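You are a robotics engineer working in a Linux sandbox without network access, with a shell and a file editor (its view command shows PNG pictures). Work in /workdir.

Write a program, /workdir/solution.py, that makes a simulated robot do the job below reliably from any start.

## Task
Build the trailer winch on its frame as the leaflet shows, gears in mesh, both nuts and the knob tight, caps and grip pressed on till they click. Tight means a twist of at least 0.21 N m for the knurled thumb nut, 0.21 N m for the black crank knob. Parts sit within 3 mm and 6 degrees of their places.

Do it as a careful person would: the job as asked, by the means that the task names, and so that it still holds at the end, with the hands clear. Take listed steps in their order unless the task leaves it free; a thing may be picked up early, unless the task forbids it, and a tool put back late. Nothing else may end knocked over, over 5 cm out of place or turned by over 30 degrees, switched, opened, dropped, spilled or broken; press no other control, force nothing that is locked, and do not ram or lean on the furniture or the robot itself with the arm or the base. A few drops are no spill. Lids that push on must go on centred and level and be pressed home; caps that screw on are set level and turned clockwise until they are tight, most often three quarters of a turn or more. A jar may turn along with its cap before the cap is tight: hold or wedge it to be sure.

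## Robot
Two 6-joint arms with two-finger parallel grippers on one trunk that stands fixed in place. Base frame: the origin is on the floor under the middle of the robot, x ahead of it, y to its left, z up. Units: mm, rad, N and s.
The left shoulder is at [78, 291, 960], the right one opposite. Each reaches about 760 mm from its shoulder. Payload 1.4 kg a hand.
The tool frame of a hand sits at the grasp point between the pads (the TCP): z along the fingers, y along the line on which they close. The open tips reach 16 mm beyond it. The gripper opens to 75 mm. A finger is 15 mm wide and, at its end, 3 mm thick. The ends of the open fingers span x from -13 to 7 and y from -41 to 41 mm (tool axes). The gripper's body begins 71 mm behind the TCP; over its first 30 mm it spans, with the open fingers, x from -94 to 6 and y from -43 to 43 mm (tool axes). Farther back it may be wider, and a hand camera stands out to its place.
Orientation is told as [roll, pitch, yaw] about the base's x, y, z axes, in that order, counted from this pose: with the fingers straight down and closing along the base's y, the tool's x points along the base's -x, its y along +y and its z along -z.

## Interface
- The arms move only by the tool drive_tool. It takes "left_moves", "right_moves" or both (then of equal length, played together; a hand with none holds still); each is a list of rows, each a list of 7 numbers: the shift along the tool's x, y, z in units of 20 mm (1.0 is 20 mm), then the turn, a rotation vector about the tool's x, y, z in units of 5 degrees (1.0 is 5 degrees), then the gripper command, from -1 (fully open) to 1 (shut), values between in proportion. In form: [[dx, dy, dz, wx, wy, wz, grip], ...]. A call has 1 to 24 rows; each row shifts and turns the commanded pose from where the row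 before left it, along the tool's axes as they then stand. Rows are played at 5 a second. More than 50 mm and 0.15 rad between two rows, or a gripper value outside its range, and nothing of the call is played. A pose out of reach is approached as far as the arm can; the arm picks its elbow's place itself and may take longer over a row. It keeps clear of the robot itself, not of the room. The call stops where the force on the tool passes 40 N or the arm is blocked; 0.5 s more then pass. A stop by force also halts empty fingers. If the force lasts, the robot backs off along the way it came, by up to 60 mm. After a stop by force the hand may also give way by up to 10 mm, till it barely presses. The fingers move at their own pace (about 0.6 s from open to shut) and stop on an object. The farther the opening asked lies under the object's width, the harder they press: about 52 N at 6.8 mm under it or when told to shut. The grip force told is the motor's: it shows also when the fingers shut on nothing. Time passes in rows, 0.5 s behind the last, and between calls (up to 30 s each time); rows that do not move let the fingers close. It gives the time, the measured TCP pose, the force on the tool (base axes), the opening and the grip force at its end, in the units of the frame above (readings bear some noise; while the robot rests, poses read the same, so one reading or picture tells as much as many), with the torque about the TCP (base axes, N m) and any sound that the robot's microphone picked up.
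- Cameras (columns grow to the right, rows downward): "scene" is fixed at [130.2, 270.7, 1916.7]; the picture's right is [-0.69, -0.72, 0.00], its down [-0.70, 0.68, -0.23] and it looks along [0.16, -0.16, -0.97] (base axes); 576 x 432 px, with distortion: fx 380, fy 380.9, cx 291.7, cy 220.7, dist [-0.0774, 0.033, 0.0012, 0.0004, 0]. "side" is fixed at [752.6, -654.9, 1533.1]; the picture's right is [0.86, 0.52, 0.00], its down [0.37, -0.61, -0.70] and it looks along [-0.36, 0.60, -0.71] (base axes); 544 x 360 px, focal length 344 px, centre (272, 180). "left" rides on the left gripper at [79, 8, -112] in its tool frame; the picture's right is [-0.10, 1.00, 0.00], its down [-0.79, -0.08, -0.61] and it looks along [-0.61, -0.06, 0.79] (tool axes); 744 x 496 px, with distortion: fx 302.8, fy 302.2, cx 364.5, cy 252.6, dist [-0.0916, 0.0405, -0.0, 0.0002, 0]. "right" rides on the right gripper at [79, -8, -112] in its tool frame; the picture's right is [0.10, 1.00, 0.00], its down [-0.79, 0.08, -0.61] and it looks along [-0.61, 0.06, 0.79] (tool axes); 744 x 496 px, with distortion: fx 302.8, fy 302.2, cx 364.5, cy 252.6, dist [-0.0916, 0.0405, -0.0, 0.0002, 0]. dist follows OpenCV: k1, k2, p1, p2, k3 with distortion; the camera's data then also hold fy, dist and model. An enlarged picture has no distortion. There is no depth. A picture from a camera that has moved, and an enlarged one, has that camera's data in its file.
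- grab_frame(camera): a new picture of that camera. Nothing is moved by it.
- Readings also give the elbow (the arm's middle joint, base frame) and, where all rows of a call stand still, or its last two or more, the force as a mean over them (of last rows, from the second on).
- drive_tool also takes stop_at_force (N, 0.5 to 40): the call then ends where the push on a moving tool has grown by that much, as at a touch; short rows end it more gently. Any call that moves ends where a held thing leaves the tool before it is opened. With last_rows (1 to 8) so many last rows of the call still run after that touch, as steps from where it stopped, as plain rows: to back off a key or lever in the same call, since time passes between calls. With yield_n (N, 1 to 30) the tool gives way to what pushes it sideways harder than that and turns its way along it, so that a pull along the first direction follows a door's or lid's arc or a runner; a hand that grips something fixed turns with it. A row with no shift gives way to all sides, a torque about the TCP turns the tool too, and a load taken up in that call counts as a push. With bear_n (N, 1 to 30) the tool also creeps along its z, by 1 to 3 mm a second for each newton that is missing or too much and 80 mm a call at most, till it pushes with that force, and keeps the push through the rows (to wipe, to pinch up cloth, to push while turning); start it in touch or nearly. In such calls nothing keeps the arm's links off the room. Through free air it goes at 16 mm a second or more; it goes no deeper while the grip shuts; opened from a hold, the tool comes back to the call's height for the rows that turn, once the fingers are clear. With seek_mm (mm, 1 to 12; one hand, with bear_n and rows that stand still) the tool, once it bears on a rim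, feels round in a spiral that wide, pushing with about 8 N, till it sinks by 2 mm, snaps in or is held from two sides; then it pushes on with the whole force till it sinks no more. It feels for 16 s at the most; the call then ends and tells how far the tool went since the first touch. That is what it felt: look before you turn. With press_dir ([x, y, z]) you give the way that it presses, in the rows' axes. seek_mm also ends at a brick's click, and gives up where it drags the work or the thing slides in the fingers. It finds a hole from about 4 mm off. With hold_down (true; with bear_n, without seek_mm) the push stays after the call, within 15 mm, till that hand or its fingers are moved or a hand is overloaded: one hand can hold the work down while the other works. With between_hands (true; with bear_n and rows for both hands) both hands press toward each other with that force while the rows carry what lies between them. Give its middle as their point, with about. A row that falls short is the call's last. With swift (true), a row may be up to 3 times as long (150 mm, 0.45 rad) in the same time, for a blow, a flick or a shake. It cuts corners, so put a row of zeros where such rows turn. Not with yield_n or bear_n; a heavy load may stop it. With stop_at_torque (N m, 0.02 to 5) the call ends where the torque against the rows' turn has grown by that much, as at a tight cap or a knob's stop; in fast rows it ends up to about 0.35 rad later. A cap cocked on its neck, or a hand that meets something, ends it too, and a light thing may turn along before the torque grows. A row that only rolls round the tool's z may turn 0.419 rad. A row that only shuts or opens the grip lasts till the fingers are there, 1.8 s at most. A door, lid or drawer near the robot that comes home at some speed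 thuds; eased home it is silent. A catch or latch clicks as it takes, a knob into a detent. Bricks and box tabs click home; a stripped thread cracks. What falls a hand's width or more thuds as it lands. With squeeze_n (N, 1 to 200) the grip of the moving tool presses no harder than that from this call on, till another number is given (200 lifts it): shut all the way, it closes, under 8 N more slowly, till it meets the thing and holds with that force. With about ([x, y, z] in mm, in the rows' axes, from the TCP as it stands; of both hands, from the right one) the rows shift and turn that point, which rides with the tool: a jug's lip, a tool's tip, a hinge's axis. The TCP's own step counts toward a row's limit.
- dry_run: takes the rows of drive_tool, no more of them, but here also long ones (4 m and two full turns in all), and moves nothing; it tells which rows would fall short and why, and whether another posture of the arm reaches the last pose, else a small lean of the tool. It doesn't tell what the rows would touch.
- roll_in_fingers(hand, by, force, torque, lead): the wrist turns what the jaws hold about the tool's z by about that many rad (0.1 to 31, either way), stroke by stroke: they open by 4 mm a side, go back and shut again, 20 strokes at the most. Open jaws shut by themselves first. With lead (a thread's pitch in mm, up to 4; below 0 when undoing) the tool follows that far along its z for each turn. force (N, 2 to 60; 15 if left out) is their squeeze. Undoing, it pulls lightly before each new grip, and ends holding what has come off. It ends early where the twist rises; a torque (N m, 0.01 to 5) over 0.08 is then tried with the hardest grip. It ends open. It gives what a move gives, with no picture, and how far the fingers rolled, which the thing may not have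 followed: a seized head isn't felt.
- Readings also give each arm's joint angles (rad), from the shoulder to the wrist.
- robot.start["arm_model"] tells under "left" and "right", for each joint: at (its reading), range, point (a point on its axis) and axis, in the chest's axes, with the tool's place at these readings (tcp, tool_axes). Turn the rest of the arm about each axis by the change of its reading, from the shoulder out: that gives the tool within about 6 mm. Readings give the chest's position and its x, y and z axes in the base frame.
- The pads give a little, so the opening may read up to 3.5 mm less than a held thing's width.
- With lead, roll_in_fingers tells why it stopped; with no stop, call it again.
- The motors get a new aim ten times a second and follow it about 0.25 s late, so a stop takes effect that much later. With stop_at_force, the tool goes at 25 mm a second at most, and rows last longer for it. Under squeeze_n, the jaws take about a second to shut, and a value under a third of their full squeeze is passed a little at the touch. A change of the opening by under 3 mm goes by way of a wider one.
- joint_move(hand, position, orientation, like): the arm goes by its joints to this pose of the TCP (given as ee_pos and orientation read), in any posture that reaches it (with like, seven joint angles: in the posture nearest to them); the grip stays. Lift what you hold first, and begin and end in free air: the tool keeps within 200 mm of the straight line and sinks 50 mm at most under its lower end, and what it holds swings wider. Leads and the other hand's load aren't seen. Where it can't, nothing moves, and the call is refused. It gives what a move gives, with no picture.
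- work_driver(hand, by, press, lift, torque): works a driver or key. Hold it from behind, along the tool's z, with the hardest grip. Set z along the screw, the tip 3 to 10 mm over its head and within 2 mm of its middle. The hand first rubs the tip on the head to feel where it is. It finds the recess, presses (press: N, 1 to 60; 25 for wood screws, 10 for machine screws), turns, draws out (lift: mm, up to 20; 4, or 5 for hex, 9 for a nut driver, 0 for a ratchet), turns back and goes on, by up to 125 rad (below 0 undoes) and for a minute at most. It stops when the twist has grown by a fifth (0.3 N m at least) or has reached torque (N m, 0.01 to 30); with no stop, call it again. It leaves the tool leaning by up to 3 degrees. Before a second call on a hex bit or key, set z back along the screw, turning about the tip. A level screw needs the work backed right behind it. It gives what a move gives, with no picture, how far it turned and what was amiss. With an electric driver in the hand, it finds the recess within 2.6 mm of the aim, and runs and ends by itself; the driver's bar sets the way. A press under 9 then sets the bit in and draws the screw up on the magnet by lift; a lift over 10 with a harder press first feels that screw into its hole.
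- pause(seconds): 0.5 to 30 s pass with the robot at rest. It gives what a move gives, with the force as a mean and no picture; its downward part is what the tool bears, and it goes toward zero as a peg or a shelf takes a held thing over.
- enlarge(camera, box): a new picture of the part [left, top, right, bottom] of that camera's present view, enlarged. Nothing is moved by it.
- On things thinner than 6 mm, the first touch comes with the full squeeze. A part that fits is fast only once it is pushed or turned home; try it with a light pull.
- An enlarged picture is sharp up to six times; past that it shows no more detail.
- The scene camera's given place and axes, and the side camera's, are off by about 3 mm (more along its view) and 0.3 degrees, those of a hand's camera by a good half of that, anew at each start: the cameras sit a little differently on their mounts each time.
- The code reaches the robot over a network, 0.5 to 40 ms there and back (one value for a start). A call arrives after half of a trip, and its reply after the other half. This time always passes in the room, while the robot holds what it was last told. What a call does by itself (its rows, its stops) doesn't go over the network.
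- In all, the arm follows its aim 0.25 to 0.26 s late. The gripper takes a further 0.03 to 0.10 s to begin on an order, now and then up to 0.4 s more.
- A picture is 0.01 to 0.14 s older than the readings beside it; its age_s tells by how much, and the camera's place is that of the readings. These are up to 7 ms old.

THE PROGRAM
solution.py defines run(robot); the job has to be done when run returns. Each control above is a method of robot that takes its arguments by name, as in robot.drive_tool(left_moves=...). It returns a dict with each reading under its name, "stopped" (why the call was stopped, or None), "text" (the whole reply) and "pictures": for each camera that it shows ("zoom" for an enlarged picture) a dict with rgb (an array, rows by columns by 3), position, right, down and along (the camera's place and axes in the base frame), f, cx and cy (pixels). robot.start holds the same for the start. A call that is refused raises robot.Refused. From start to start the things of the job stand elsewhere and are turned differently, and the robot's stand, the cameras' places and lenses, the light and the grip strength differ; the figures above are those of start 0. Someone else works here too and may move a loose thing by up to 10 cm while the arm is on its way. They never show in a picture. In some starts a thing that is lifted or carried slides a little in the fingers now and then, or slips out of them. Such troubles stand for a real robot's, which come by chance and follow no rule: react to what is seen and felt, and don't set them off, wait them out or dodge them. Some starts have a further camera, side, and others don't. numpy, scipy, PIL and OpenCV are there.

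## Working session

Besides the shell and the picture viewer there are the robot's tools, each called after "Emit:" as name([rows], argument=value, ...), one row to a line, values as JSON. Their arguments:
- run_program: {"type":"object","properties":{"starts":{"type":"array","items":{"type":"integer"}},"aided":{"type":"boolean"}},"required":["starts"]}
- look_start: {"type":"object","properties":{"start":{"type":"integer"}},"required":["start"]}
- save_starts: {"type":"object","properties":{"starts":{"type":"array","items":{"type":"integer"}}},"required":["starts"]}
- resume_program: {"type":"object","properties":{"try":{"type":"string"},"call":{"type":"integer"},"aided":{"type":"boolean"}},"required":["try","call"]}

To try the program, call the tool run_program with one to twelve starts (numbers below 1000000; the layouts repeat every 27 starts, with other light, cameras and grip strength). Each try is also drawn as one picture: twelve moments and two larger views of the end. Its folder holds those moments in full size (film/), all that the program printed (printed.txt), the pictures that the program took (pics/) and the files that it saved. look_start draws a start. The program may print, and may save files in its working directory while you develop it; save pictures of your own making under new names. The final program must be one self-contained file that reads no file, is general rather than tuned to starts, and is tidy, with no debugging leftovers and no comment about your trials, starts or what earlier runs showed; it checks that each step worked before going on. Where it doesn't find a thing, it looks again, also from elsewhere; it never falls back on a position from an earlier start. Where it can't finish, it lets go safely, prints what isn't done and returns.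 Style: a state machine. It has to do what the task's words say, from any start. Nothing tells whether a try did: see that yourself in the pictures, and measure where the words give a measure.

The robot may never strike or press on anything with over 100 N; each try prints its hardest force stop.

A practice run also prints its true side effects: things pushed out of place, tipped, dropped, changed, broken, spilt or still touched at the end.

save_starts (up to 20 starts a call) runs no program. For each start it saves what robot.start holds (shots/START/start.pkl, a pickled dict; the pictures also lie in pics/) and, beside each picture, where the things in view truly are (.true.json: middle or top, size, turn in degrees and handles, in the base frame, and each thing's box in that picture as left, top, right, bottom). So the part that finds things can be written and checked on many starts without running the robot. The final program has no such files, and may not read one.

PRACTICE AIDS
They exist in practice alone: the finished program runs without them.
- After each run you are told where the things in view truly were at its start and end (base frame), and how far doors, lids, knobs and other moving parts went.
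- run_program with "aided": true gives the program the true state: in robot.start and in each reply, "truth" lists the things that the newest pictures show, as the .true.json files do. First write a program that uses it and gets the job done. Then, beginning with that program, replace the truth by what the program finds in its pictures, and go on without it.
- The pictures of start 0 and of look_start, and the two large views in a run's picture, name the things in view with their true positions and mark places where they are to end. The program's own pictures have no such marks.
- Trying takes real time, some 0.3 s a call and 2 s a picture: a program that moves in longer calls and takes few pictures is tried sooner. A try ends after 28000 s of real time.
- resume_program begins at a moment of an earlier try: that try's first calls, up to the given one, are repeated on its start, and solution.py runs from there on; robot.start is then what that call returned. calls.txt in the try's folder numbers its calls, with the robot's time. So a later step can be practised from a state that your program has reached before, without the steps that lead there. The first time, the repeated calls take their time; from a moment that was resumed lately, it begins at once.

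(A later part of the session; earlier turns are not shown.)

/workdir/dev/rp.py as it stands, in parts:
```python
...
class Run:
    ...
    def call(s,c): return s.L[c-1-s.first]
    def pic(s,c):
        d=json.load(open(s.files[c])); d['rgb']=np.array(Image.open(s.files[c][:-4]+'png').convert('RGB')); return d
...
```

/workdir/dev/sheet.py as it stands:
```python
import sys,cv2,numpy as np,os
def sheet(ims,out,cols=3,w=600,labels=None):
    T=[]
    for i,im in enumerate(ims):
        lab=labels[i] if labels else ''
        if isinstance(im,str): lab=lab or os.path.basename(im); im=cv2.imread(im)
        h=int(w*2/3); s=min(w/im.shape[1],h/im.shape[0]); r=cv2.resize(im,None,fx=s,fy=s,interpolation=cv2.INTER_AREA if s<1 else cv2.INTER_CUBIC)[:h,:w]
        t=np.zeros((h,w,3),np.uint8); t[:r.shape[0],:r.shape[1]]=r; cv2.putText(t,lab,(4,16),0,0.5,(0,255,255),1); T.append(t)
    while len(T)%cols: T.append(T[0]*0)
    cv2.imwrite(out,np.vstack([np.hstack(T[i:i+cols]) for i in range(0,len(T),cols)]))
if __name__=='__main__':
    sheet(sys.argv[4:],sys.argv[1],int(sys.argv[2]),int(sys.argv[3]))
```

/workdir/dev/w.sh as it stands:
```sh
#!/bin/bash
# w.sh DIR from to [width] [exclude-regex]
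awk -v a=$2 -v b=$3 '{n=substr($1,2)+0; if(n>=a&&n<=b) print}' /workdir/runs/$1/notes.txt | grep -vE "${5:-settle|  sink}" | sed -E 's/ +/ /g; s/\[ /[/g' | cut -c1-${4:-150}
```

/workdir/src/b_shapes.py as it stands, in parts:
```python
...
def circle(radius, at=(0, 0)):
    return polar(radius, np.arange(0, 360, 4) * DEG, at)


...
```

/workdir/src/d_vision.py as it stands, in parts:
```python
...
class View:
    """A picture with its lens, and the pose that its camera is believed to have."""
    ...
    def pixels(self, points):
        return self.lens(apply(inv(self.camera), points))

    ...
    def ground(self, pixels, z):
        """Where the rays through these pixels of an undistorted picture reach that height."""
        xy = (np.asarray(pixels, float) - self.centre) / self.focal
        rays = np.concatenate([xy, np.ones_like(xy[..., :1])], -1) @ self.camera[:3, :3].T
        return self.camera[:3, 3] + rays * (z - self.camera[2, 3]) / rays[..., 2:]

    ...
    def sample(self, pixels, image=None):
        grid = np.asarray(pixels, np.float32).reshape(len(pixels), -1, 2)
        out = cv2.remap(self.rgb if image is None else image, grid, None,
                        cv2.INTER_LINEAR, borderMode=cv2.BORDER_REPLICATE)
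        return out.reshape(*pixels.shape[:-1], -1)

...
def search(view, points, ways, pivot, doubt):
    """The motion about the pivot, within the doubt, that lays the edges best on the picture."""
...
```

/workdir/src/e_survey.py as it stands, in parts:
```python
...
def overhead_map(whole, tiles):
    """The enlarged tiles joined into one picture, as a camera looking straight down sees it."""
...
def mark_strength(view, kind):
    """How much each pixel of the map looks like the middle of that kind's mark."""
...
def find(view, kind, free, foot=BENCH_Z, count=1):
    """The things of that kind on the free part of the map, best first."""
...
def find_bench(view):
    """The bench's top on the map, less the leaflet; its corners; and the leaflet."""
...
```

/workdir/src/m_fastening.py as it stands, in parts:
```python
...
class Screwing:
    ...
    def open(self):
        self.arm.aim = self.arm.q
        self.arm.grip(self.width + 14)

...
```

```bash
cd /workdir; cat src/b_shapes.py; cat src/c_parts.py
```

```text
from a_geometry import *


# ------------------------------------------------------------------ shapes

def polar(radii, angles, at=(0, 0)):
    return np.stack([radii * np.cos(angles), radii * np.sin(angles)], -1) + at


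def circle(radius, at=(0, 0)):
    return polar(radius, np.arange(0, 360, 4) * DEG, at)


def hexagon(across):
    return polar(across / np.sqrt(3), np.arange(30, 390, 60) * DEG)


def rounded(length, width, radius=0.0, at=(0, 0)):
    x, y = length / 2 - radius, width / 2 - radius
    arc = np.linspace(0, 90, 9 if radius else 1)
    return np.vstack([polar(radius, (arc + 90 * i) * DEG, corner) for i, corner
                      in enumerate([(x, y), (-x, y), (-x, -y), (x, -y)])]) + at


def gear(count, tip, root, widths, phase=0.0):
    flank = list(zip(widths, (tip, (tip + root) / 2, root)))
    return toothed(count, [(-w, r) for w, r in flank[::-1]] + flank, phase)


def lobed(radius, depth):
    angles = np.arange(0, 360, 3) * DEG
    return polar(radius - depth * (1 - np.sin(5 * angles)) / 2, angles)


def toothed(count, profile, phase=0.0):
    """An outline that repeats a profile of (share of the pitch, radius)."""
    share, radii = np.array(profile).T
    angles = (np.arange(count)[:, None] + share).ravel() * 2 * np.pi / count
    return polar(np.tile(radii, count), angles + phase)


class Shape:
    """The edges that a camera sees on a thing, and the solids that it fills."""

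    def __init__(self, spacing=0.7):
        self.spacing = spacing
        self.rims = np.zeros((0, 4, 3))   # point, direction, normals of the two faces
        self.flanks = np.zeros((0, 4))    # point on a rod's axis, radius
        self.rods = np.zeros((0, 5))      # x, y, radius, foot, top
        self.boxes = np.zeros((0, 6))     # low corner, high corner
        self.hulls = []                   # planes of convex bodies that only hide things
        self.patches = []                 # colour, points on a top face that has it

    def rim(self, outline, z, face=1):
        """A level edge round an anticlockwise outline, on a top (1) or an underside (-1)."""
        corners = np.c_[outline, np.full(len(outline), z)]
        legs = np.roll(corners, -1, 0) - corners
        run = np.r_[0, np.cumsum(norm(legs))]
        at = np.arange(self.spacing / 2, run[-1], self.spacing)
        leg = np.searchsorted(run, at) - 1
        way = unit(legs)[leg]
        new = [corners[leg] + way * (at - run[leg])[:, None], way,
               np.cross(way, UP), np.tile(face * UP, (len(at), 1))]
        self.rims = np.vstack([self.rims, np.stack(new, 1)])
        return self

    def wire(self, *corners):
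        for a, b in itertools.pairwise(np.array(corners, float)):
            points = np.linspace(a, b, int(norm(b - a) / self.spacing) + 3)[1:-1]
            self.rims = np.vstack([self.rims, [[p, unit(b - a), UP, -UP] for p in points]])
        return self

    def prism(self, outline, foot, top):
        walls = np.cross(unit(np.c_[np.roll(outline, -1, 0) - outline, 0 * outline[:, 0]]), UP)
        for corner, before, after in zip(outline, np.roll(walls, 1, 0), walls):
            if np.cross(before, after)[2] > 0 and before @ after < 0.6:
                self.rims = np.vstack([self.rims, [
                    [(*corner, z), UP, before, after]
                    for z in np.arange(foot + 0.8, top - 0.8, self.spacing)]])
        return self.rim(outline, foot, -1).rim(outline, top)

    def holes(self, z, *radii, at=(0, 0)):
        for radius in radii:
            self.rim(circle(radius, at), z)
        return self

    def paint(self, colour, outline, z):
        self.patches.append((colour, np.c_[outline, np.full(len(outline), z)][::3]))
        return self

    def flank(self, radius, foot, top, at=(0, 0)):
        new = [(*at, z, radius) for z in np.arange(foot + 0.8, top - 0.8, self.spacing)]
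        self.flanks = np.vstack([self.flanks, *new])
        return self

    def core(self, radius, foot, top, at=(0, 0)):
        self.rods = np.vstack([self.rods, (*at, radius, foot, top)])
        return self

    def rod(self, radius, foot, top, at=(0, 0)):
        self.prism(circle(radius, at), foot, top)
        return self.flank(radius, foot, top, at).core(radius, foot, top, at)

    def pin(self, radius, foot, top, end, taper, at=(0, 0)):
        """A rod that narrows to the radius `end` over its last `taper` mm."""
        self.rim(circle(radius, at), foot, -1).rim(circle(end, at), top)
        self.flank(radius, foot, top - taper, at).core(radius, foot, top - taper, at)
        return self.core(end, top - taper - 1, top, at)

    def box(self, low, high):
        self.boxes = np.vstack([self.boxes, (*low, *high)])
        return self

    def hull(self, corners):
        self.hulls.append(np.unique(ConvexHull(corners).equations.round(4), axis=0))
        return self

    def slab(self, length, width, radius, foot, top, at=(0, 0)):
        self.prism(rounded(length, width, radius, at), foot, top)
        for half in {(length / 2, width / 2 - radius), (length / 2 - radius, width / 2)}:
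            self.box((*np.subtract(at, half), foot), (*np.add(at, half), top))
        return self

    def bounds(self):
        x, y, r, foot, top = self.rods.T
        solids = np.vstack([self.boxes, np.c_[x - r, y - r, foot, x + r, y + r, top]])
        return np.array([solids[:, :3].min(0), solids[:, 3:].max(0)])

    @property
    def height(self):
        return self.bounds[1, 2]

    def edges_from(self, eye):
        """Points and directions of all edges, with the rods' flanks as seen from there."""
        centre, radius = self.flanks[:, :3], self.flanks[:, 3:]
        away = (eye - centre) * (1, 1, 0)
        share = np.minimum(radius / np.maximum(norm(away), 1e-6)[:, None], 1)
        base = centre + unit(away) * radius * share
        side = np.cross(UP, unit(away)) * radius * np.sqrt(1 - share ** 2)
        facing = np.sum(self.rims[:, 2:] * (eye - self.rims[:, :1]), 2).max(1) > 0
        return (np.vstack([self.rims[facing, 0], base + side, base - side]),
                np.vstack([self.rims[facing, 1], np.tile(UP, (2 * len(base), 1))]))

    def hides(self, points, eye, margin):
        """Which points lie behind the solids, these grown by the margin."""
        ray = eye - points
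        ray[np.abs(ray) < 1e-6] = 1e-6
        hidden = np.zeros(len(points), bool)
        flat = np.sum(ray[:, :2] ** 2, 1)
        for x, y, radius, foot, top in self.rods:
            a = (foot - margin - points[:, 2]) / ray[:, 2]
            b = (top + margin - points[:, 2]) / ray[:, 2]
            enter, leave = np.maximum(np.minimum(a, b), 0), np.minimum(np.maximum(a, b), 1)
            off = points[:, :2] - (x, y)
            near = np.clip(-np.sum(off * ray[:, :2], 1) / flat, enter, leave)
            hidden |= (enter < leave) & (norm(off + ray[:, :2] * near[:, None]) < radius + margin)
        for box in self.boxes:
            a, b = (box[:3] - margin - points) / ray, (box[3:] + margin - points) / ray
            enter = np.maximum(np.minimum(a, b).max(1), 0)
            hidden |= enter < np.minimum(np.maximum(a, b).min(1), 1)
        for planes in self.hulls:
            rate = ray @ planes[:, :3].T
            cut = -(points @ planes[:, :3].T + planes[:, 3] - 0.5) / rate
            hidden |= np.where(rate < 0, cut, 0).max(1).clip(0) < np.where(rate > 0, cut, 1).min(1)
        return hidden

    def distance(self, points):
        """How far each point lies outside the solids."""
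        best = np.full(len(points), np.inf)
        for x, y, radius, foot, top in self.rods:
            out = np.c_[norm(points[:, :2] - (x, y)) - radius,
                        np.maximum(foot - points[:, 2], points[:, 2] - top)]
            best = np.minimum(best, norm(np.maximum(out, 0)) + np.minimum(out.max(1), 0))
        for box in self.boxes:
            out = np.maximum(box[:3] - points, points - box[3:])
            best = np.minimum(best, norm(np.maximum(out, 0)) + np.minimum(out.max(1), 0))
        return best
from b_shapes import *

# ------------------------------------------------------------------- parts
# A thing's origin is at its foot, on the axis of its hole. The frame's lies on top of its
# plate, with x from the left stud to the right one.

FRAME_HEIGHT = 24.0
LEFT_STUD, AXLE, BEARING, RIGHT_STUD = (-105, 0), (-30, 0), (32.5, 0), (105, 0)
PAWL_POST, STOP_PIN = (72, -20), (52, -31)
CRANK_PIN = (115, 0)
STAND_PEGS = ((-28, 0), (28, 0))


def frame_shape():
    s = Shape(1.0).slab(270, 120, 3, -FRAME_HEIGHT, -4).slab(249.8, 113.9, 12, -4, 0)
    s.rim(rounded(55, 14, 0, (62, 40)), 0.3).holes(0, 7.25, at=BEARING)
    for screw in itertools.product((-110, 110), (-44, 44)):
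        s.holes(1.5, 4.4, at=screw)
    for stud in (LEFT_STUD, RIGHT_STUD):
        s.pin(4, 0, 84.7, 2.5, 3, stud)
    s.pin(6, 0, 83.5, 4.8, 1.2, AXLE).pin(3, 0, 19.3, 2.2, 0.8, STOP_PIN)
    s.pin(8, 0, 11.7, 7.3, 0.8, PAWL_POST).pin(4, 11.7, 29.6, 3, 1.2, PAWL_POST)
    return s.paint("white", rounded(230, 104, 20), 0)


def drum_shape():
    s = Shape().prism(gear(40, 52.5, 47, (0.08, 0.205, 0.32)), 0, 8).core(47, 0, 8)
    s.rod(27, 8, 51).holes(51, 10.7, 7.15)
    return s.paint("brass", circle(41), 8).paint("blue", circle(19), 51)


def shaft_shape():
    s = Shape().rod(7, 0, 16).prism(gear(10, 15, 9.4, (0.05, 0.19, 0.3), 90 * DEG), 16, 26)
    s.core(9.4, 16, 26).prism(hexagon(15), 26, 37).core(7.5, 26, 37).rod(7, 37, 110)
    return s.prism(hexagon(10), 110, 119).core(5, 110, 119).pin(3.75, 119, 130, 2.5, 1.5)


def ring_shape():
    s = Shape().prism(toothed(12, [(0, 18), (0.06, 14.6)]), 0, 10).core(14.6, 0, 10)
    return s.rim(hexagon(16.3), 10).paint("black", circle(12), 10)


def pawl_shape():
    outline = np.vstack([polar(9, np.linspace(-129.5, 129.5, 60) * DEG), (-34.9, 1), (-34.9, -1)])
    s = Shape().prism(outline, 0, 10).core(9, 0, 10).holes(10, 4.55)
    for x, half in ((-14, 5), (-22, 3.4), (-29, 2), (-34.5, 0.9)):
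        s.box((x, -half, 0), (0, half, 10))
    return s.paint("red", np.vstack([circle(6.8), rounded(18, 2, 1, (-17, 0))]), 10)


def plate_shape():
    s = Shape(1.0).slab(250, 48, 12, 0, 4)
    for at, radius in ((LEFT_STUD, 4.5), (AXLE, 6.3), (BEARING, 9.85), (RIGHT_STUD, 4.5)):
        s.holes(4, radius, at=at)
    return s.paint("white", rounded(230, 36, 15), 4)


def crank_shape():
    outline = rounded(138.3, 26, 6.3, (56.15, 0))
    outline[:, 1] -= 2.9 * np.sign(outline[:, 1]) * (outline[:, 0] > 50)
    s = Shape().prism(outline, 0, 10).rim(hexagon(10.6), 10).pin(5, 10, 50, 4.2, 1, CRANK_PIN)
    s.box((-11, -11.3, 0), (50, 11.3, 10)).box((40, -9.6, 0), (122, 9.6, 10))
    return s.paint("white", rounded(85, 10, 5, (55, 0)), 10)


def nut_shape():
    s = Shape().rod(9, 0, 5).rim(circle(14.35), 5.05, -1).flank(14.8, 5, 13).core(14.5, 5, 12.6)
    return s.core(13.2, 5, 14).holes(14, 5, 13.6).paint("brass", circle(9), 14)


def knob_shape():
    s = Shape().rod(9, 0, 5).rim(lobed(17, 3), 4.5, -1).rim(lobed(17, 3), 15.8)
    for lobe in polar(11.8, np.arange(18, 360, 72) * DEG):
        s.flank(6, 5, 15, lobe).core(5.9, 5.3, 14.5, lobe)
    s.core(14, 4.5, 15.8).holes(16, 8.4, 5.05)
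    return s.paint("black", circle(11), 16).paint("brass", circle(6.6), 16)


def stand_shape():
    s = Shape(1.0).slab(100, 40, 0, 0, 6)
    for peg in STAND_PEGS:
        s.core(9, 6, 19, peg).pin(5.1, 19, 25.2, 4, 1, peg)
    return s.paint("wood", rounded(10, 30, 5), 6)


def rack_shape():
    s = Shape(1.0).box((-67, -10, 0), (67, 10, 6))
    return s.slab(12, 80, 0, 0, 14, (-67, 0)).slab(12, 80, 0, 0, 14, (67, 0))


def leaflet_shape():
    s = Shape()
    for z in range(0, 300, 30):
        s.box((-220, 0.45 * z - 2, z), (220, 250, z + 30))
    return s


# A finger's cross-sections in tool axes: z, least x and thickness.
FINGER = np.array([(16, -5, 3.2), (4, -16, 4.8), (-11, -29, 7.5), (-25, -42, 12.5), (-39, -60, 17.5),
                   (-50, -96, 22.5), (-66, -96, 23)], float)


def finger_shape(side):
    s = Shape()
    for wire in (((-41.7, 1.57, -24.8), (-16.2, -0.13, 3.2)), ((-3.4, 0, 15.95), (4.6, 0, 15.95)),
                 ((6.6, 0.3, 14.85), (6.6, 2.4, 14.85)), ((6.1, 4.78, 4.2), (6.1, 7.44, -10.8)),
                 ((6.1, 8.1, -12.8), (6.1, 13.1, -24.8))):
        s.wire(*np.multiply(wire, (1, side, 1)))
    for sections in (FINGER[:3], FINGER[2:5], FINGER[4:]):
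        s.hull([(x, side * y, z) for z, back, thick in sections for x in (back, 7) for y in (0, thick)])
    return s


def palm_shape():
    s = Shape().box((-95, -44, -91), (7, 44, -66)).core(32, -200, -91, (-44, 0))
    return s.box((68, -25, -142), (104, 25, -104)).box((0, -16, -130), (70, 16, -100))


SHAPES = {
    "finger": finger_shape(1),
    "thumb": finger_shape(-1),
    "palm": palm_shape(),
    "frame": frame_shape(),
    "washer": Shape().rod(16, 0, 2.5).holes(2.5, 7.15).paint("white", circle(11.5), 2.5),
    "drum": drum_shape(),
    "cheek": Shape().rod(40, 0, 1.8).rod(12.85, 1.8, 12).holes(12, 7.1)
                    .paint("brass", circle(30), 1.8),
    "shaft": shaft_shape(),
    "ring": ring_shape(),
    "pawl": pawl_shape(),
    "yellow cap": Shape().pin(8, 0, 11.6, 7.35, 1.5).paint("yellow", circle(4), 11.6),
    "tube": Shape().rod(9.5, 0, 70).holes(70, 4.6).paint("white", circle(7), 70),
    "plate": plate_shape(),
    "bush": Shape().rod(9, 0, 3.6).rod(14, 3.6, 12.6).holes(12.6, 7.3)
                   .paint("bronze", circle(10.2), 12.6),
    "nut": nut_shape(),
    "blue cap": Shape().pin(11.5, 0, 13.2, 10.9, 1.5).paint("blue", circle(6), 13.2),
    "crank": crank_shape(),
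    "knob": knob_shape(),
    "grip": Shape().pin(13.4, 0, 66, 10.7, 3).paint("black", circle(6), 66),
    "stand": stand_shape(),
    "rack": rack_shape(),
    "block": Shape(1.0).slab(50, 50, 0, 0, 20).paint("wood", circle(20), 20),
    "leaflet": leaflet_shape(),
    "trunk": Shape().box((-200, -420, 0), (165, 420, 1300)),
}
# The turn after which a thing looks the same again; the others are round.
PERIODS = {kind: degrees * DEG for kind, degrees in dict(
    frame=360, drum=9, shaft=180, ring=60, pawl=360, plate=360, crank=360, knob=72,
    stand=180, rack=180, block=90).items()}


@dataclass(eq=False)
class Thing:
    kind: str
    local: np.ndarray         # its pose on its carrier
    carrier: object = None    # an arm, another thing, or None for the bench

    @property
    def shape(self):
        return SHAPES[self.kind]

    @property
    def pose(self):
        return self.local if self.carrier is None else self.carrier.pose @ self.local

    @property
    def at(self):
        return self.pose[:3, 3]

    def slopes(self):
        """How it moves in the base frame with each of its unknowns."""
        return adjoint(self.pose)

    def correct(self, step):
        self.local = self.local @ nudge(step)
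```

```bash
cd /workdir; dev/w.sh 023_start19 258 345 150 "settle|sink|find|fit \[|route|TRUTH (shaft|frame)"; ls runs/023_start19/ov | awk '$0>"0258" && $0<"0345"' | tr '\n' ' '; cat dev/rp.py; python3 dev/sheet.py view/r23a.png 2 600 runs/023_start3/ov/0235* runs/023_start6/pics/*001*scene.png; ls runs/023_start6/pics | head -5
```

```text
[262 397] TRUTH ring err [-4.39 5.81 0.34] yaw -0.1 [469.0, 126.0, 901.0] [896.0, 906.0] lean 0.5
[262 397] off [-0.62 -0.52 17.57 -0.25 0.14 0.25] sd [0.49 0.52 0.34]
[265 399] TRUTH ring err [-4.8 3.39 0.21] yaw -0.4 [469.0, 127.0, 889.0] [884.0, 894.0] lean 0.1
[266 399] TRUTH ring err [-4.7 4.24 0.8 ] yaw -0.3 [469.0, 127.0, 889.0] [884.0, 894.0] lean 0.0
[266 399] off [-0.86 -0.45 5.99 0.15 0.08 0.03] sd [0.23 0.25 0.15]
[270 411] drop 0.0
[270 411] lined up [1.05 0.45 107.94 0.25 -0.63 -0.05] [0. 0.6 -0.2] 33.5
[272 413] sunk [0.81 0.64 100.97 0.16 -0.11 -0.19] [-0.3 -1.3 0.2] 33.5
[274 414] TRUTH ring err [-5.33 1.79 -1.09] yaw 0.5 [470.0, 131.0, 882.0] [877.0, 887.0] lean 0.3
[275 414] TRUTH ring err [-5.39 3.48 0.23] yaw 0.6 [470.0, 131.0, 882.0] [877.0, 887.0] lean 0.2
[275 414] off [1.1 2.39 -1.44 0.26 0.04 -0.04] sd [0.2 0.22 0.14]
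[278 417] TRUTH ring err [-3.3 2.03 2.5 ] yaw 0.4 [469.0, 129.0, 888.0] [883.0, 893.0] lean 0.5
[278 417] off [0.34 -1.23 6.82 -0.35 0.26 -0.2 ] sd [0.27 0.28 0.22]
[281 419] TRUTH ring err [-5.31 2.49 -0.25] yaw -0.3 [470.0, 131.0, 889.0] [884.0, 894.0] lean 1.3
[282 419] TRUTH ring err [-5.12 4.15 1.06] yaw -0.2 [470.0, 131.0, 889.0] [884.0, 894.0] lean 0.6
[282 419] off [1.68 2.84 6.35 0.54 -0.43 0.15] sd [0.25 0.27 0.15]
[285 428] drop 0.0
[285 428] lined up [0.97 0.12 108.06 0.08 -0.63 -0.09] [-0.8 -1.2 -1.3] 33.5
[287 430] sunk [-0.08 0.72 100.97 -0. -0.04 -0.03] [-0.3 -1.5 -0.1] 33.5
[289 431] TRUTH ring err [-4.74 3.98 0.32] yaw 0.3 [470.0, 128.0, 882.0] [877.0, 888.0] lean 0.6
[290 431] TRUTH ring err [-4.67 4.27 0.66] yaw 0.2 [470.0, 128.0, 882.0] [877.0, 887.0] lean 0.1
[290 431] off [0.64 0.14 -1. 0.15 0.1 -0.39] sd [0.24 0.28 0.15]
[291 433] lowered [-0.44 0.81 93.25 0.18 -0.08 0.23] [0.1 0.3 0.4] 33.5
[292 437] lowered [13.14 9.74 72.52 4.27 -4.57 0.4 ] [-7.5 -10.2 19. ] 33.6
[294 440] wiggled [5.48 3.95 69.94 1.43 -1.96 0.58] [-1.3 -1.9 1. ] 33.6
[297 448] wiggled [5.52 3.41 63.59 1.23 -1.89 0.33] [1.1 1.5 2.3] 33.6
[300 454] wiggled [4.13 3.08 54.66 0.97 -1.65 0.22] [-1. -1.8 0.4] 33.6
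[303 457] TRUTH ring err [-5.28 3.23 1.69] yaw -2.3 [469.0, 129.0, 895.0] [884.0, 907.0] lean 16.1
[303 457] off [-1.7 -0.04 13.25 -11.16 11.58 -1.91] sd [0.6 0.65 0.32]
[306 460] TRUTH ring err [-5.23 2.68 -0.11] yaw -0.8 [471.0, 128.0, 887.0] [882.0, 893.0] lean 0.9
[307 460] TRUTH ring err [-5.1 3.51 0.92] yaw -1.0 [471.0, 128.0, 887.0] [882.0, 893.0] lean 0.9
[307 460] off [0.82 -0.79 4.28 -0.64 0.68 0.38] sd [0.34 0.41 0.24]
[310 469] drop 32.0
[310 469] lined up [0.83 0.05 109.53 0.33 -0.81 -0.17] [-0.5 -1. -0.7] 33.6
[312 471] sunk [-0.12 -0.04 100.69 0.15 0.07 -0.17] [-1.6 -0.7 0.9] 33.6
[314 472] TRUTH ring err [-5.5 2.65 -1. ] yaw 0.6 [471.0, 128.0, 883.0] [878.0, 888.0] lean 0.4
[315 472] TRUTH ring err [-5.58 2.61 -0.71] yaw 0.4 [471.0, 128.0, 883.0] [877.0, 888.0] lean 0.1
[315 472] off [-0.04 -1.3 -1.37 -0.01 0.08 0.8 ] sd [0.4 0.47 0.28]
[316 474] lowered [0.25 0.65 93.22 -0. -0.51 0.17] [-1.2 -1. 1.2] 33.6
[317 476] lowered [4.99 2.58 42.3 0.7 -1.89 0.46] [-0.7 -0.5 3.2] 33.6
[319 480] wiggled [5.38 2.49 43.29 0.7 -1.89 0.46] [-0.5 -0.7 1.1] 33.6
[322 486] wiggled [-0.41 -0.94 32.31 0.16 -0.09 0.11] [-0.7 -0.7 0.7] 33.6
[324 490] CHECKPOINT inspect ring
[326 490] TRUTH ring err [-4.81 3.46 0.7 ] yaw 2.0 [470.0, 128.0, 789.0] [783.0, 796.0] lean 2.9
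[327 490] TRUTH ring err [-5.35 3.33 0.17] yaw -0.6 [470.0, 128.0, 789.0] [783.0, 796.0] lean 2.7
[327 490] CHECK ring[np.True_, np.True_] [-0.53 -0.29 9.52 -2.17 1.51 -19.21] [-0.1 -1. -1.4] 43.6
[327 490] CHECKPOINT fetch ring
[327 490] plan ring take 0.3 put 1.0 direct 3.1
[327 490] -> right tilt 45 cost 3.1 True heading 85 105 [464.59 131.1 784.18] [464.92 131.6 774.65]
[330 498] TRUTH ring err [-5.47 3.97 0.58] yaw -0.2 [470.0, 128.0, 789.0] [783.0, 796.0] lean 3.3
[333 501] TRUTH ring err [-5.44 4.05 0.56] yaw -0.5 [470.0, 128.0, 789.0] [783.0, 796.0] lean 3.5
[339 512] take err [0.89 -0.48 -0.03]
[340 514] width 33.7 of 35 [0.49 -0.78 -0.57]
[341 517] REPLY stopped in row 13 (right hand): the held thing left the tool; the commanded pose is now the measured one
[341 517] MISHAP Stopped('stopped in row 13 (right hand): the held thing left the tool; the commanded pose is now the measured one')
[341 517] CHECKPOINT recover ring
0262_ring.jpg 0265_ring.jpg 0266_ring.jpg 0274_ring.jpg 0275_ring.jpg 0278_ring.jpg 0281_ring.jpg 0282_ring.jpg 0289_ring.jpg 0290_ring.jpg 0303_ring.jpg 0306_ring.jpg 0307_ring.jpg 0314_ring.jpg 0315_ring.jpg 0326_ring.jpg 0327_ring.jpg 0330_ring.jpg 0333_ring.jpg """Replay helpers: pictures of a run by call number."""
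import sys; sys.path[:0]=['/workdir/src','/workdir/dev']
import pickle,glob,json,hook,a_geometry
a_geometry.note=lambda *a:None; a_geometry.show=lambda *a:None
from n_main import *
from PIL import Image
class Run:
    def __init__(s,name,first=0):
        s.dir='/workdir/runs/'+name; s.L=pickle.load(open(s.dir+'/log.pkl','rb')); s.first=first
        J=sorted((f for f in glob.glob(s.dir+'/pics/*.json') if 'true' not in f and '/000_' not in f),key=lambda f:int(f.split('/')[-1].split('_')[0]))
        s.files=dict(zip([i+1+first for i,(n,k,r) in enumerate(s.L) if n in('enlarge','grab_frame')],J))
    def call(s,c): return s.L[c-1-s.first]
    def pic(s,c):
        d=json.load(open(s.files[c])); d['rgb']=np.array(Image.open(s.files[c][:-4]+'png').convert('RGB')); return d
    def state(s,c): return hook.load(s.dir+'/ck/%04d.pkl'%c)[0]
    def view(s,scene,c):
        arm=scene.arms[s.call(c)[1]['camera']=='right']; v=View(s.pic(c)); arm.observe(v.camera@inv(arm.mount)); v.eye,v.mount=arm.eye,arm.mount
        for k in range(c,s.first,-1):
            if 'left_ee_pos' in s.call(k)[2]: arm.width=s.call(k)[2][arm.hand+'_grip_width']; arm.partner.read(s.call(k)[2]); break
        v.screens=[t for t in scene.screens() if t.kind!='palm' or norm(t.at-arm.at)>1]; return arm,scene.aimed(v)
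000_left.json
000_left.png
000_right.json
000_right.png
000_scene.json[ WARN:0@0.060] global loadsave.cpp:275 findDecoder imread_('runs/023_start6/pics/*001*scene.png'): can't open/read file: check file path/integrity
Traceback (most recent call last):
  File "/workdir/dev/sheet.py", line 12, in <module>
    sheet(sys.argv[4:],sys.argv[1],int(sys.argv[2]),int(sys.argv[3]))
    ~~~~~^^^^^^^^^^^^^^^^^^^^^^^^^^^^^^^^^^^^^^^^^^^^^^^^^^^^^^^^^^^^
  File "/workdir/dev/sheet.py", line 7, in sheet
    h=int(w*2/3); s=min(w/im.shape[1],h/im.shape[0]); r=cv2.resize(im,None,fx=s,fy=s,interpolation=cv2.INTER_AREA if s<1 else cv2.INTER_CUBIC)[:h,:w]
                          ^^^^^^^^
AttributeError: 'NoneType' object has no attribute 'shape'
```

```bash
cd /workdir; dev/w.sh 023_start19 341 360 150 "settle|sink|find|TRUTH (shaft|frame)"; cat > dev/q1.py <<'E'
from rp import *
def omap(r,c0):
    w=View(r.pic(c0)); T=[]; c=c0+1
    while c<=len(r.L) and r.call(c)[0]=='enlarge' and r.call(c)[1]['camera']=='scene': T.append(View(r.pic(c))); c+=1
    return overhead_map(w,T)
def surveys(r): return [i+1 for i,(n,k,_) in enumerate(r.L) if n=='grab_frame' and k['camera']=='scene']
def crop(m,p,h=60,z=4):
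    u,v=m.pixels(np.array(p,float)).astype(int); return cv2.resize(np.clip(m.rgb[max(v-h,0):v+h,max(u-h,0):u+h,::-1],0,255).astype(np.uint8),None,fx=z,fy=z,interpolation=cv2.INTER_CUBIC)
if __name__=='__main__':
    r=Run('023_start6'); m=omap(r,surveys(r)[0]); cv2.imwrite('/tmp/a.png',crop(m,(532,151,750)))
    free,_,_=find_bench(m); import e_survey; e_survey.note=print
    s=mark_strength(m,'ring'); u,v=m.pixels(np.array((532,151,750.))).astype(int); print(s[v-20:v+20,u-20:u+20].max(),(s*free).max())
    free[:]=0; free[v-20:v+20,u-20:u+20]=1; find(m,'ring',free)
    j=np.unravel_index(np.argmax(s*free),s.shape); c=m.ground(j[::-1],750); print(m.sample(m.pixels(np.c_[circle(12,c[:2]),np.full(90,750)])[::10],m.tones))
E
cd dev; python3 q1.py; cd ..;  python3 dev/sheet.py view/r23a.png 3 500 runs/023_start3/ov/0235* /tmp/a.png runs/023_start19/ov/0326*  runs/023_start19/ov/034[4-9]* runs/023_start19/ov/035[0-5]*
```

```text
[341 517] REPLY stopped in row 13 (right hand): the held thing left the tool; the commanded pose is now the measured one
[341 517] MISHAP Stopped('stopped in row 13 (right hand): the held thing left the tool; the commanded pose is now the measured one')
[341 517] CHECKPOINT recover ring
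[344 521] route left [20. 20. 20. 20. 20. 20. 20. 15. 19. 20.]
[346 528] CHECKPOINT fit ring
[347 529] route right [18. 18. 18. 18. 20. 40.]
[348 531] route left [20. 20. 20. 20. 20. 20. 20. 20. 20. 20.]
[349 531] vantage left moves 0.52
[353 539] fit ['frame'] 121 sup 0.07 odd 0.8 [-0.13 -0. -0.2 0.03 -0.3 0.08] 
[353 539] fit ['shaft'] 220 sup 0.07 odd 8.2 [1.53 -0.1 0.48 -0.12 0.67 0.46] 
[353 539] fit ['ring'] 301 sup -0.01 odd 1.3 [0.52 -0.06 -0.1 0.2 -0.23 0.2 ] 
[353 539] fit ['ring'] 301 sup 0.14 odd 18.2 [-0.19 -5.63 -2.9 13.72 7.33 0.34] wide
[353 539] TRUTH ring err [4.59 9.74 80.44] yaw -10.8 [459.0, 122.0, 812.0] [805.0, 819.0] lean 1.3
[353 539] off [-1.14 0.46 8.79 -1. 0.8 -0.38] sd [0.8 0.83 0.78]
[354 539] fit ['ring'] 300 sup 0.00 odd 2.1 [0.54 -0.42 0.05 -0.64 -0.39 0.66] 
[354 539] fit ['ring'] 300 sup 0.15 odd 7.8 [0.76 -5.62 5. 14.48 -1.41 0.77] wide
[354 539] TRUTH ring err [4.6 9.84 80.44] yaw -10.8 [459.0, 122.0, 812.0] [805.0, 819.0] lean 1.3
[355 539] fit ['ring'] 302 sup 0.02 odd 13.1 [0.53 -1.22 -0.25 -2.71 -1.21 -0.34] 
[355 539] fit ['ring'] 302 sup 0.13 odd 2.1 [-1.77 8.48 9.51 -9.94 3. -2.68] wide
[355 539] TRUTH ring err [4.6 9.84 80.44] yaw -10.8 [459.0, 122.0, 812.0] [805.0, 819.0] lean 1.3
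[355 539] MISHAP Lost('the ring is not in sight')
[355 539] CHECKPOINT recover ring
[358 546] route left [21. 21. 21. 21. 21. 21. 21. 21. 21. 21.]
[359 551] CHECKPOINT fit ring
[359 551] route right [18. 18. 18. 18. 20. 40.]
[360 553] route left [21. 21. 21. 21. 21. 21. 21. 21. 21. 21.]
0.30889115 0.91104686
find ring [0.11]
[[ 0.1  -0.11 -0.09]
 [ 0.09 -0.11 -0.29]
 [ 0.09 -0.11 -0.24]
 [ 0.11 -0.1   0.09]
 [ 0.11 -0.1   0.13]
 [ 0.1  -0.12 -0.05]
 [ 0.1  -0.12 -0.02]
 [ 0.11 -0.1   0.13]
 [ 0.11 -0.1   0.11]][ WARN:0@0.015] global loadsave.cpp:275 findDecoder imread_('runs/023_start19/ov/034[4-9]*'): can't open/read file: check file path/integrity
Traceback (most recent call last):
  File "/workdir/dev/sheet.py", line 12, in <module>
    sheet(sys.argv[4:],sys.argv[1],int(sys.argv[2]),int(sys.argv[3]))
    ~~~~~^^^^^^^^^^^^^^^^^^^^^^^^^^^^^^^^^^^^^^^^^^^^^^^^^^^^^^^^^^^^
  File "/workdir/dev/sheet.py", line 7, in sheet
    h=int(w*2/3); s=min(w/im.shape[1],h/im.shape[0]); r=cv2.resize(im,None,fx=s,fy=s,interpolation=cv2.INTER_AREA if s<1 else cv2.INTER_CUBIC)[:h,:w]
                          ^^^^^^^^
AttributeError: 'NoneType' object has no attribute 'shape'
```

View /workdir/view/r23a.png

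```text
The path /workdir/view/r23a.png does not exist. Please provide a valid path.
```

```bash
cd /workdir; python3 dev/sheet.py view/r23a.png 3 480 runs/023_start3/ov/0235* /tmp/a.png runs/023_start19/ov/0303* runs/023_start19/ov/0326* runs/023_start19/ov/0333*  runs/023_start19/ov/0353*
```

```text
(no output)
```

View /workdir/view/r23a.png

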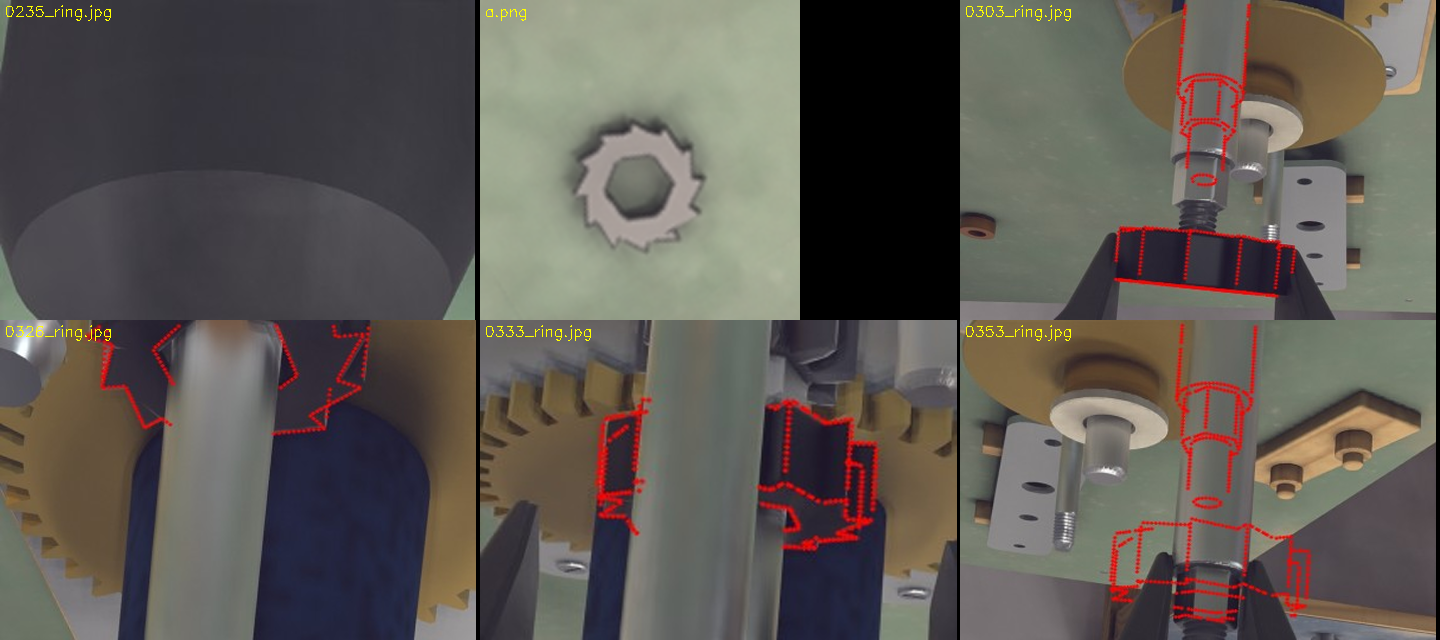

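```bash
cd /workdir; X="settle|sink|find|fit \[|route|TRUTH (frame)|vantage|make way|plan "; dev/w.sh 023_start14 76 118 150 "$X"; echo; dev/w.sh 023_start25 272 290 150 "$X"; echo;  dev/w.sh 023_start25 495 510 150 "$X"
```

```text
[77 125] TRUTH drum err [3.12 12.99 0.37] yaw 0.4 [619.0, 370.0, 765.0] [740.0, 791.0] lean 0.0
[80 128] TRUTH drum err [3.04 10.88 -0.37] yaw 0.1 [619.0, 370.0, 765.0] [740.0, 791.0] lean 0.0
[84 136] take err [-0.46 0.7 0.14]
[85 137] width 53.8 of 54 [0.68 0.51 2.08]
[88 140] TRUTH drum err [3.2 11.12 2.49] yaw 0.2 [617.0, 370.0, 779.0] [753.0, 806.0] lean 0.6
[88 140] CHECKPOINT fit drum
[89 144] REPLY stopped in row 11 (left hand): the held thing left the tool; the commanded pose is now the measured one
[89 144] MISHAP Stopped('stopped in row 11 (left hand): the held thing left the tool; the commanded pose is now the measured one')
[89 144] CHECKPOINT recover drum
[91 145] CHECKPOINT inspect drum
[94 147] TRUTH drum err [-71.42 -224.02 26.09] yaw 4.5 [596.0, 376.0, 765.0] [740.0, 791.0] lean 0.1
[95 147] TRUTH drum err [-71.42 -224.02 26.09] yaw 4.5 [596.0, 376.0, 765.0] [740.0, 791.0] lean 0.1
[95 147] CHECK drum[np.False_, np.False_] [-0. 0. 0. -0. 0. 9.14] [-1.1 0.4 0.5] 0.0
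[95 147] MISHAP Lost('the drum is not in its place')
[95 147] CHECKPOINT recover drum
[97 151] CHECKPOINT survey drum
[114 165] missing []
[114 165] CHECKPOINT choose drum
[114 165] CHECKPOINT fetch drum
[114 165] -> left tilt 20 cost 0.1 True heading 8 -15 [598.49 387.93 740. ] [524.6 151.99 765.59]
[118 182] TRUTH drum err [2.24 10.85 0.39] yaw -0.0 [596.0, 376.0, 765.0] [740.0, 791.0] lean 0.0

[273 432] take err [0.5 -0.45 -1.11]
[274 434] width 42.8 of 44 [0.41 -0.83 -1.8 ]
[277 436] TRUTH pawl err [4.63 3.12 0.14] yaw 1.1 [377.0, 30.0, 769.0] [764.0, 774.0] lean 1.1
[277 436] CHECKPOINT pass_on pawl
[278 439] REPLY stopped in row 7 (left hand): the held thing left the tool; the commanded pose is now the measured one
[278 439] MISHAP Stopped('stopped in row 7 (left hand): the held thing left the tool; the commanded pose is now the measured one')
[278 439] CHECKPOINT recover pawl
[281 443] CHECKPOINT survey pawl

[497 756] TRUTH plate err [4.05 3.4 0.66] yaw -0.1 [468.0, 110.0, 854.0] [852.0, 857.0] lean 0.1
[498 756] TRUTH plate err [3.81 3.91 0.53] yaw -0.0 [468.0, 110.0, 854.0] [852.0, 857.0] lean 0.1
[498 756] off [-0.94 -2.16 3.73 -0.05 0.11 -0.09] sd [0.32 0.21 0.27]
[499 758] REPLY stopped in row 4 (left hand): the held thing left the tool; the commanded pose is now the measured one
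[499 758] MISHAP Stopped('stopped in row 4 (left hand): the held thing left the tool; the commanded pose is now the measured one')
[499 758] CHECKPOINT recover plate
[502 762] CHECKPOINT inspect plate
[505 764] TRUTH plate err [4.1 3.45 -0.44] yaw 0.1 [470.0, 110.0, 836.0] [834.0, 838.0] lean 0.1
[506 764] TRUTH plate err [4.25 3.26 -0.54] yaw 0.1 [470.0, 110.0, 836.0] [834.0, 838.0] lean 0.2
[506 764] CHECK plate[np.True_, np.True_] [-0.29 0.25 -0.64 -0.04 -0.11 0. ] [-2.7 1.9 -0.2] 0.0
[506 764] CHECKPOINT tick_off plate
[506 764] CHECKPOINT choose bush
[506 764] CHECKPOINT fetch bush
[506 764] -> left tilt 10 cost 0.5 True heading 30 -30 [321.05 494.42 740. ] [474.39 80.22 834.3 ]
[510 775] TRUTH bush err [3.68 1.71 0.33] yaw 0.0 [318.0, 493.0, 746.0] [740.0, 753.0] lean 0.0
```

```bash
cd /workdir; cat > dev/ins.py <<'E'
import sys,re,glob,collections
R=collections.defaultdict(list)
for d in sorted(glob.glob(f'/workdir/runs/{sys.argv[1]}_start*')):
    k=None
    for l in open(d+'/notes.txt'):
        m=re.search(r'CHECKPOINT (\w+) (.*)',l)
        if m and m[1] in('fit','reseat'): k=m[2].strip(); R[k].append('| '+d.split('start')[1]+':')
        m=re.search(r'(lined up|sunk|nudged|lowered|wiggled|CHECK .*\]) +\[([^\]]*)\] \[',l)
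        if m and k:
            v=[float(x) for x in m[2].split()]
            if m[1]!='lined up': R[k].append('%s%.0f'%(m[1][0],v[2])+('(%.0f)'%(v[0]**2+v[1]**2)**.5 if v[0]**2+v[1]**2>6 else ''))
            else: R[k].append('^')
        m=re.search(r'push (\d+) (\d)',l)
        if m and m[2]!='0': R[k].append('click'+m[1])
for k,v in R.items(): print(k,' '.join(v))
E
python3 dev/ins.py 023
```

```text
washer | 0: ^ s78 l69 l17 C-0 | 0: ^ s14 l2 C0 | 1: ^ s81 n68 l65 l12 C-0 | 1: ^ s15 n9 l3 C1 | 14: ^ s77 l70 l17 C0 | 14: ^ s15 n11 l3 C0 | 18: ^ s81 n78 l71 l9 C-0 | 18: ^ s11 l1 C0 | 19: ^ s78 l69 l15 C-0 | 19: ^ s10 l1 C0 | 25: ^ s80 l72 l16 C0 | 25: ^ s16 n5 l0 C0 | 3: ^ s79 l66 l15 C-0 | 3: ^ s15 l5 C0 | 4: ^ s79 l72 l16 C0 | 4: ^ s15 l3 C0 | 6: ^ s81 n73 l71 l15 C-0 | 6: ^ s15 n8 l4 C1 | 9: ^ s79 l69 l14 C0 | 9: ^ s17 n12 l9 C1
drum | 0: ^ s79 l70 l-0 C-1 | 1: ^ s77 l66 l1 C-1 | 14: C0 | 14: ^ s79 l70 l2 C-1 | 18: ^ s78 l67 l3 w1 C-1 | 19: ^ s78 l70 l1 C-1 | 25: ^ s79 n71 l66 l0 C-1 | 3: ^ s78 l69 l-0 C-1 | 4: ^ s79 l68 l1 C-1 | 6: ^ s79 l70 l-0 C-1 | 9: ^ s79 l71 l1 C-1
cheek | 0: ^ s26 l16 l1 C0 | 1: ^ s26 l17 l1 C0 | 14: ^ s25 l18 l1 C0 | 18: ^ s25 l16 l-0 C0 | 19: ^ s25 l19 l0 C0 | 25: ^ s29 n24 l16 l1 C1 | 3: ^ s27 n22 l17 l0 C0 | 4: ^ s25 l18 l0 C0 | 6: ^ s27 l18 l1 C0 | 9: ^ s26 l18 l0 C0
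shaft | 0: ^ s14 n7 l0 C-0 | 1: ^ s12 l1 C1 | 14: ^ s12 l5 w1 C0 | 18: ^ s10(3) l-0 C-0 | 19: ^ s11 l1 C-0 | 25: ^ s11 l-1 C-0 | 3: ^ s12 l0 C-0 | 4: ^ s12 l3 w1 C-0 | 6: ^ s12 l-0 C0 | 9: ^ s12 l-0 C-0
ring | 0: ^ s98 l90 l24 C0 | 1: ^ s99 l87 l19 C-0 | 14: ^ s100 l87(3) l29 C-0 | 18: ^ s100 l83 l-1 C-1 | 19: ^ s101 ^ s101 l93 l73(16) w70(7) w64(6) w55(5) ^ s101 l93 l42(6) w43(6) w32 C10 | 19: | 19: | 19: | 19: | 25: ^ s98 l93 l17 C0 | 4: ^ s100 l90 l7 C1 | 9: ^ s101 l89 l23 C1
pawl | 0: ^ s14 l-1 C-1 | 1: ^ s13 l-0 C-1 | 14: ^ s16 n11 l5 C-1 | 18: ^ s16 n15 l0 C-1 | 25: ^ s15 l-1 C-1 | 3: ^ s12 l-1 C-1 | 9: ^ s13 l4 C-1
yellow cap | 0: ^ s6 n1 l2 click15 C-1 | 1: ^ s6 n0 l1 click10 C-0 | 14: ^ s6 n1 l1 click10 C-1 | 18: ^ s5 n0 l1 click10 C-1 | 25: ^ s4 l0 click15 C-1 | 3: ^ s6 n1 l1 click10 C-1 | 9: ^ s0 l0 click10 C-1
tube | 0: ^ s81 l69 l0 C-1 | 0: ^ s84 n75 l70 l3 C-0 | 1: ^ s80 l69 l0 C-1 | 1: ^ s82 n73 l69 l-0 C-1 | 14: ^ s80 l71 l-0 C-0 | 14: ^ s80 l72 l-0 C-0 | 18: ^ s82 n74 l68 l1 C-0 | 18: ^ s79 l70 l-0 C-1 | 25: ^ s78 l71 l-0 C-0 | 25: ^ s81 l68 l1 C-0 | 3: ^ s82 n74 l70 l1 C-0 | 3: ^ s80 l71 l1 C-0 | 9: ^ s82 n74 l68 l-0 C-0 | 9: ^ s78 l73 l-0 C0
plate | 0: ^ s11 l1 C0 | 1: ^ s38(20) n38(6) | 1: ^ s14(26) n13(26) | 1: ^ s16(9) n16(11) ^ s13(4) n12(4) ^ s15(15) n12 l-0 C0 | 14: ^ s12 l0 C0 | 18: ^ s9 l0 C-0 | 25: C-1 | 3: ^ s11 l0 C0 | 9: ^ s12 n7 l0 C0
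bush | 0: ^ s41 l33 l2 C0 | 1: ^ s37 l25 l1 C0 | 14: ^ s41 n32(7) ^ s40 l31 l0 C0 | 18: ^ s42 n34(5) ^ s41 l28 l1 C0 | 25: ^ s38 l28 l0 C0 | 3: ^ s38 l30 l0 C0 | 9: ^ s40 l30 l1 C0
nut | 0: ^ s8 n7 C8 | 0: ^ s8 n7 C8 | 1: ^ s7 n7 C8 | 1: ^ s7 n7 C7 | 14: ^ s7 n7 C8 | 14: ^ s8 n8 C8 C1 | 25: ^ s8 n8 C8 | 25: ^ s7 n6 ^ s8 n8 C8 | 3: ^ s7 n7 C7 | 3: ^ s8 n8 C8 | 9: ^ s7 n7 C7
blue cap | 0: ^ s7 n2 l2 click10 C0 | 1: ^ s3 l2 click15 C0 | 14: ^ s7 n-0 l0 C0 | 18: ^ s8 n1 l0 C0 | 25: ^ s4 l2 click15 C0 | 3: ^ s8 n1 l1 click15 C0 | 9: ^ s8 n2 l2 click15 C0
crank | 0: ^ s17 l-2(3) C-0 | 1: ^ s11 l2 C-1 | 14: ^ s17 l-4 C-0 | 18: ^ s15 l6 w4 w4 w2 C6 | 18: ^ s17 n12 l1 C-0 | 25: ^ s16 l6 w5 w-1 C-0 | 3: ^ s14 l0 C-0 | 9: ^ s16 l-2 C-0
knob | 0: ^ s6 n6 C7 | 1: ^ s7 n7 C8 | 14: ^ s6 n6 C7 | 25: ^ s6 n6 C7 | 3: ^ s6 n6 C7 | 9: ^ s9 n9 ^ s6 n6 C7
grip | 0: ^ s36 l27 l-0 C0 | 1: ^ s37 n20(9) ^ s38 n19(10) ^ s40(4) n40(8) | 1: ^ s34(8) ^ s41 n22(27) ^ s37(15) n25(19) | 1: ^ s39 n39 l41(8) w40(5) w31 l1(3) | 1: ^ s34 l19 l-6 C0 | 14: ^ s41 n41 ^ s30 l20 l1 C1 | 18: ^ s33 l25 l0 C0 | 25: ^ s37 l23 l1 C0 | 3: ^ s36 l22 l1 click5 C1 | 9: ^ s37 n27(7) ^ s40 n40 l41(3) w42(6) w41(6) w41(9) ^ s41 n41 l40(10) w41(11) w40(10) w40(9) | 9: ^ s36 l26 l1 C0
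```

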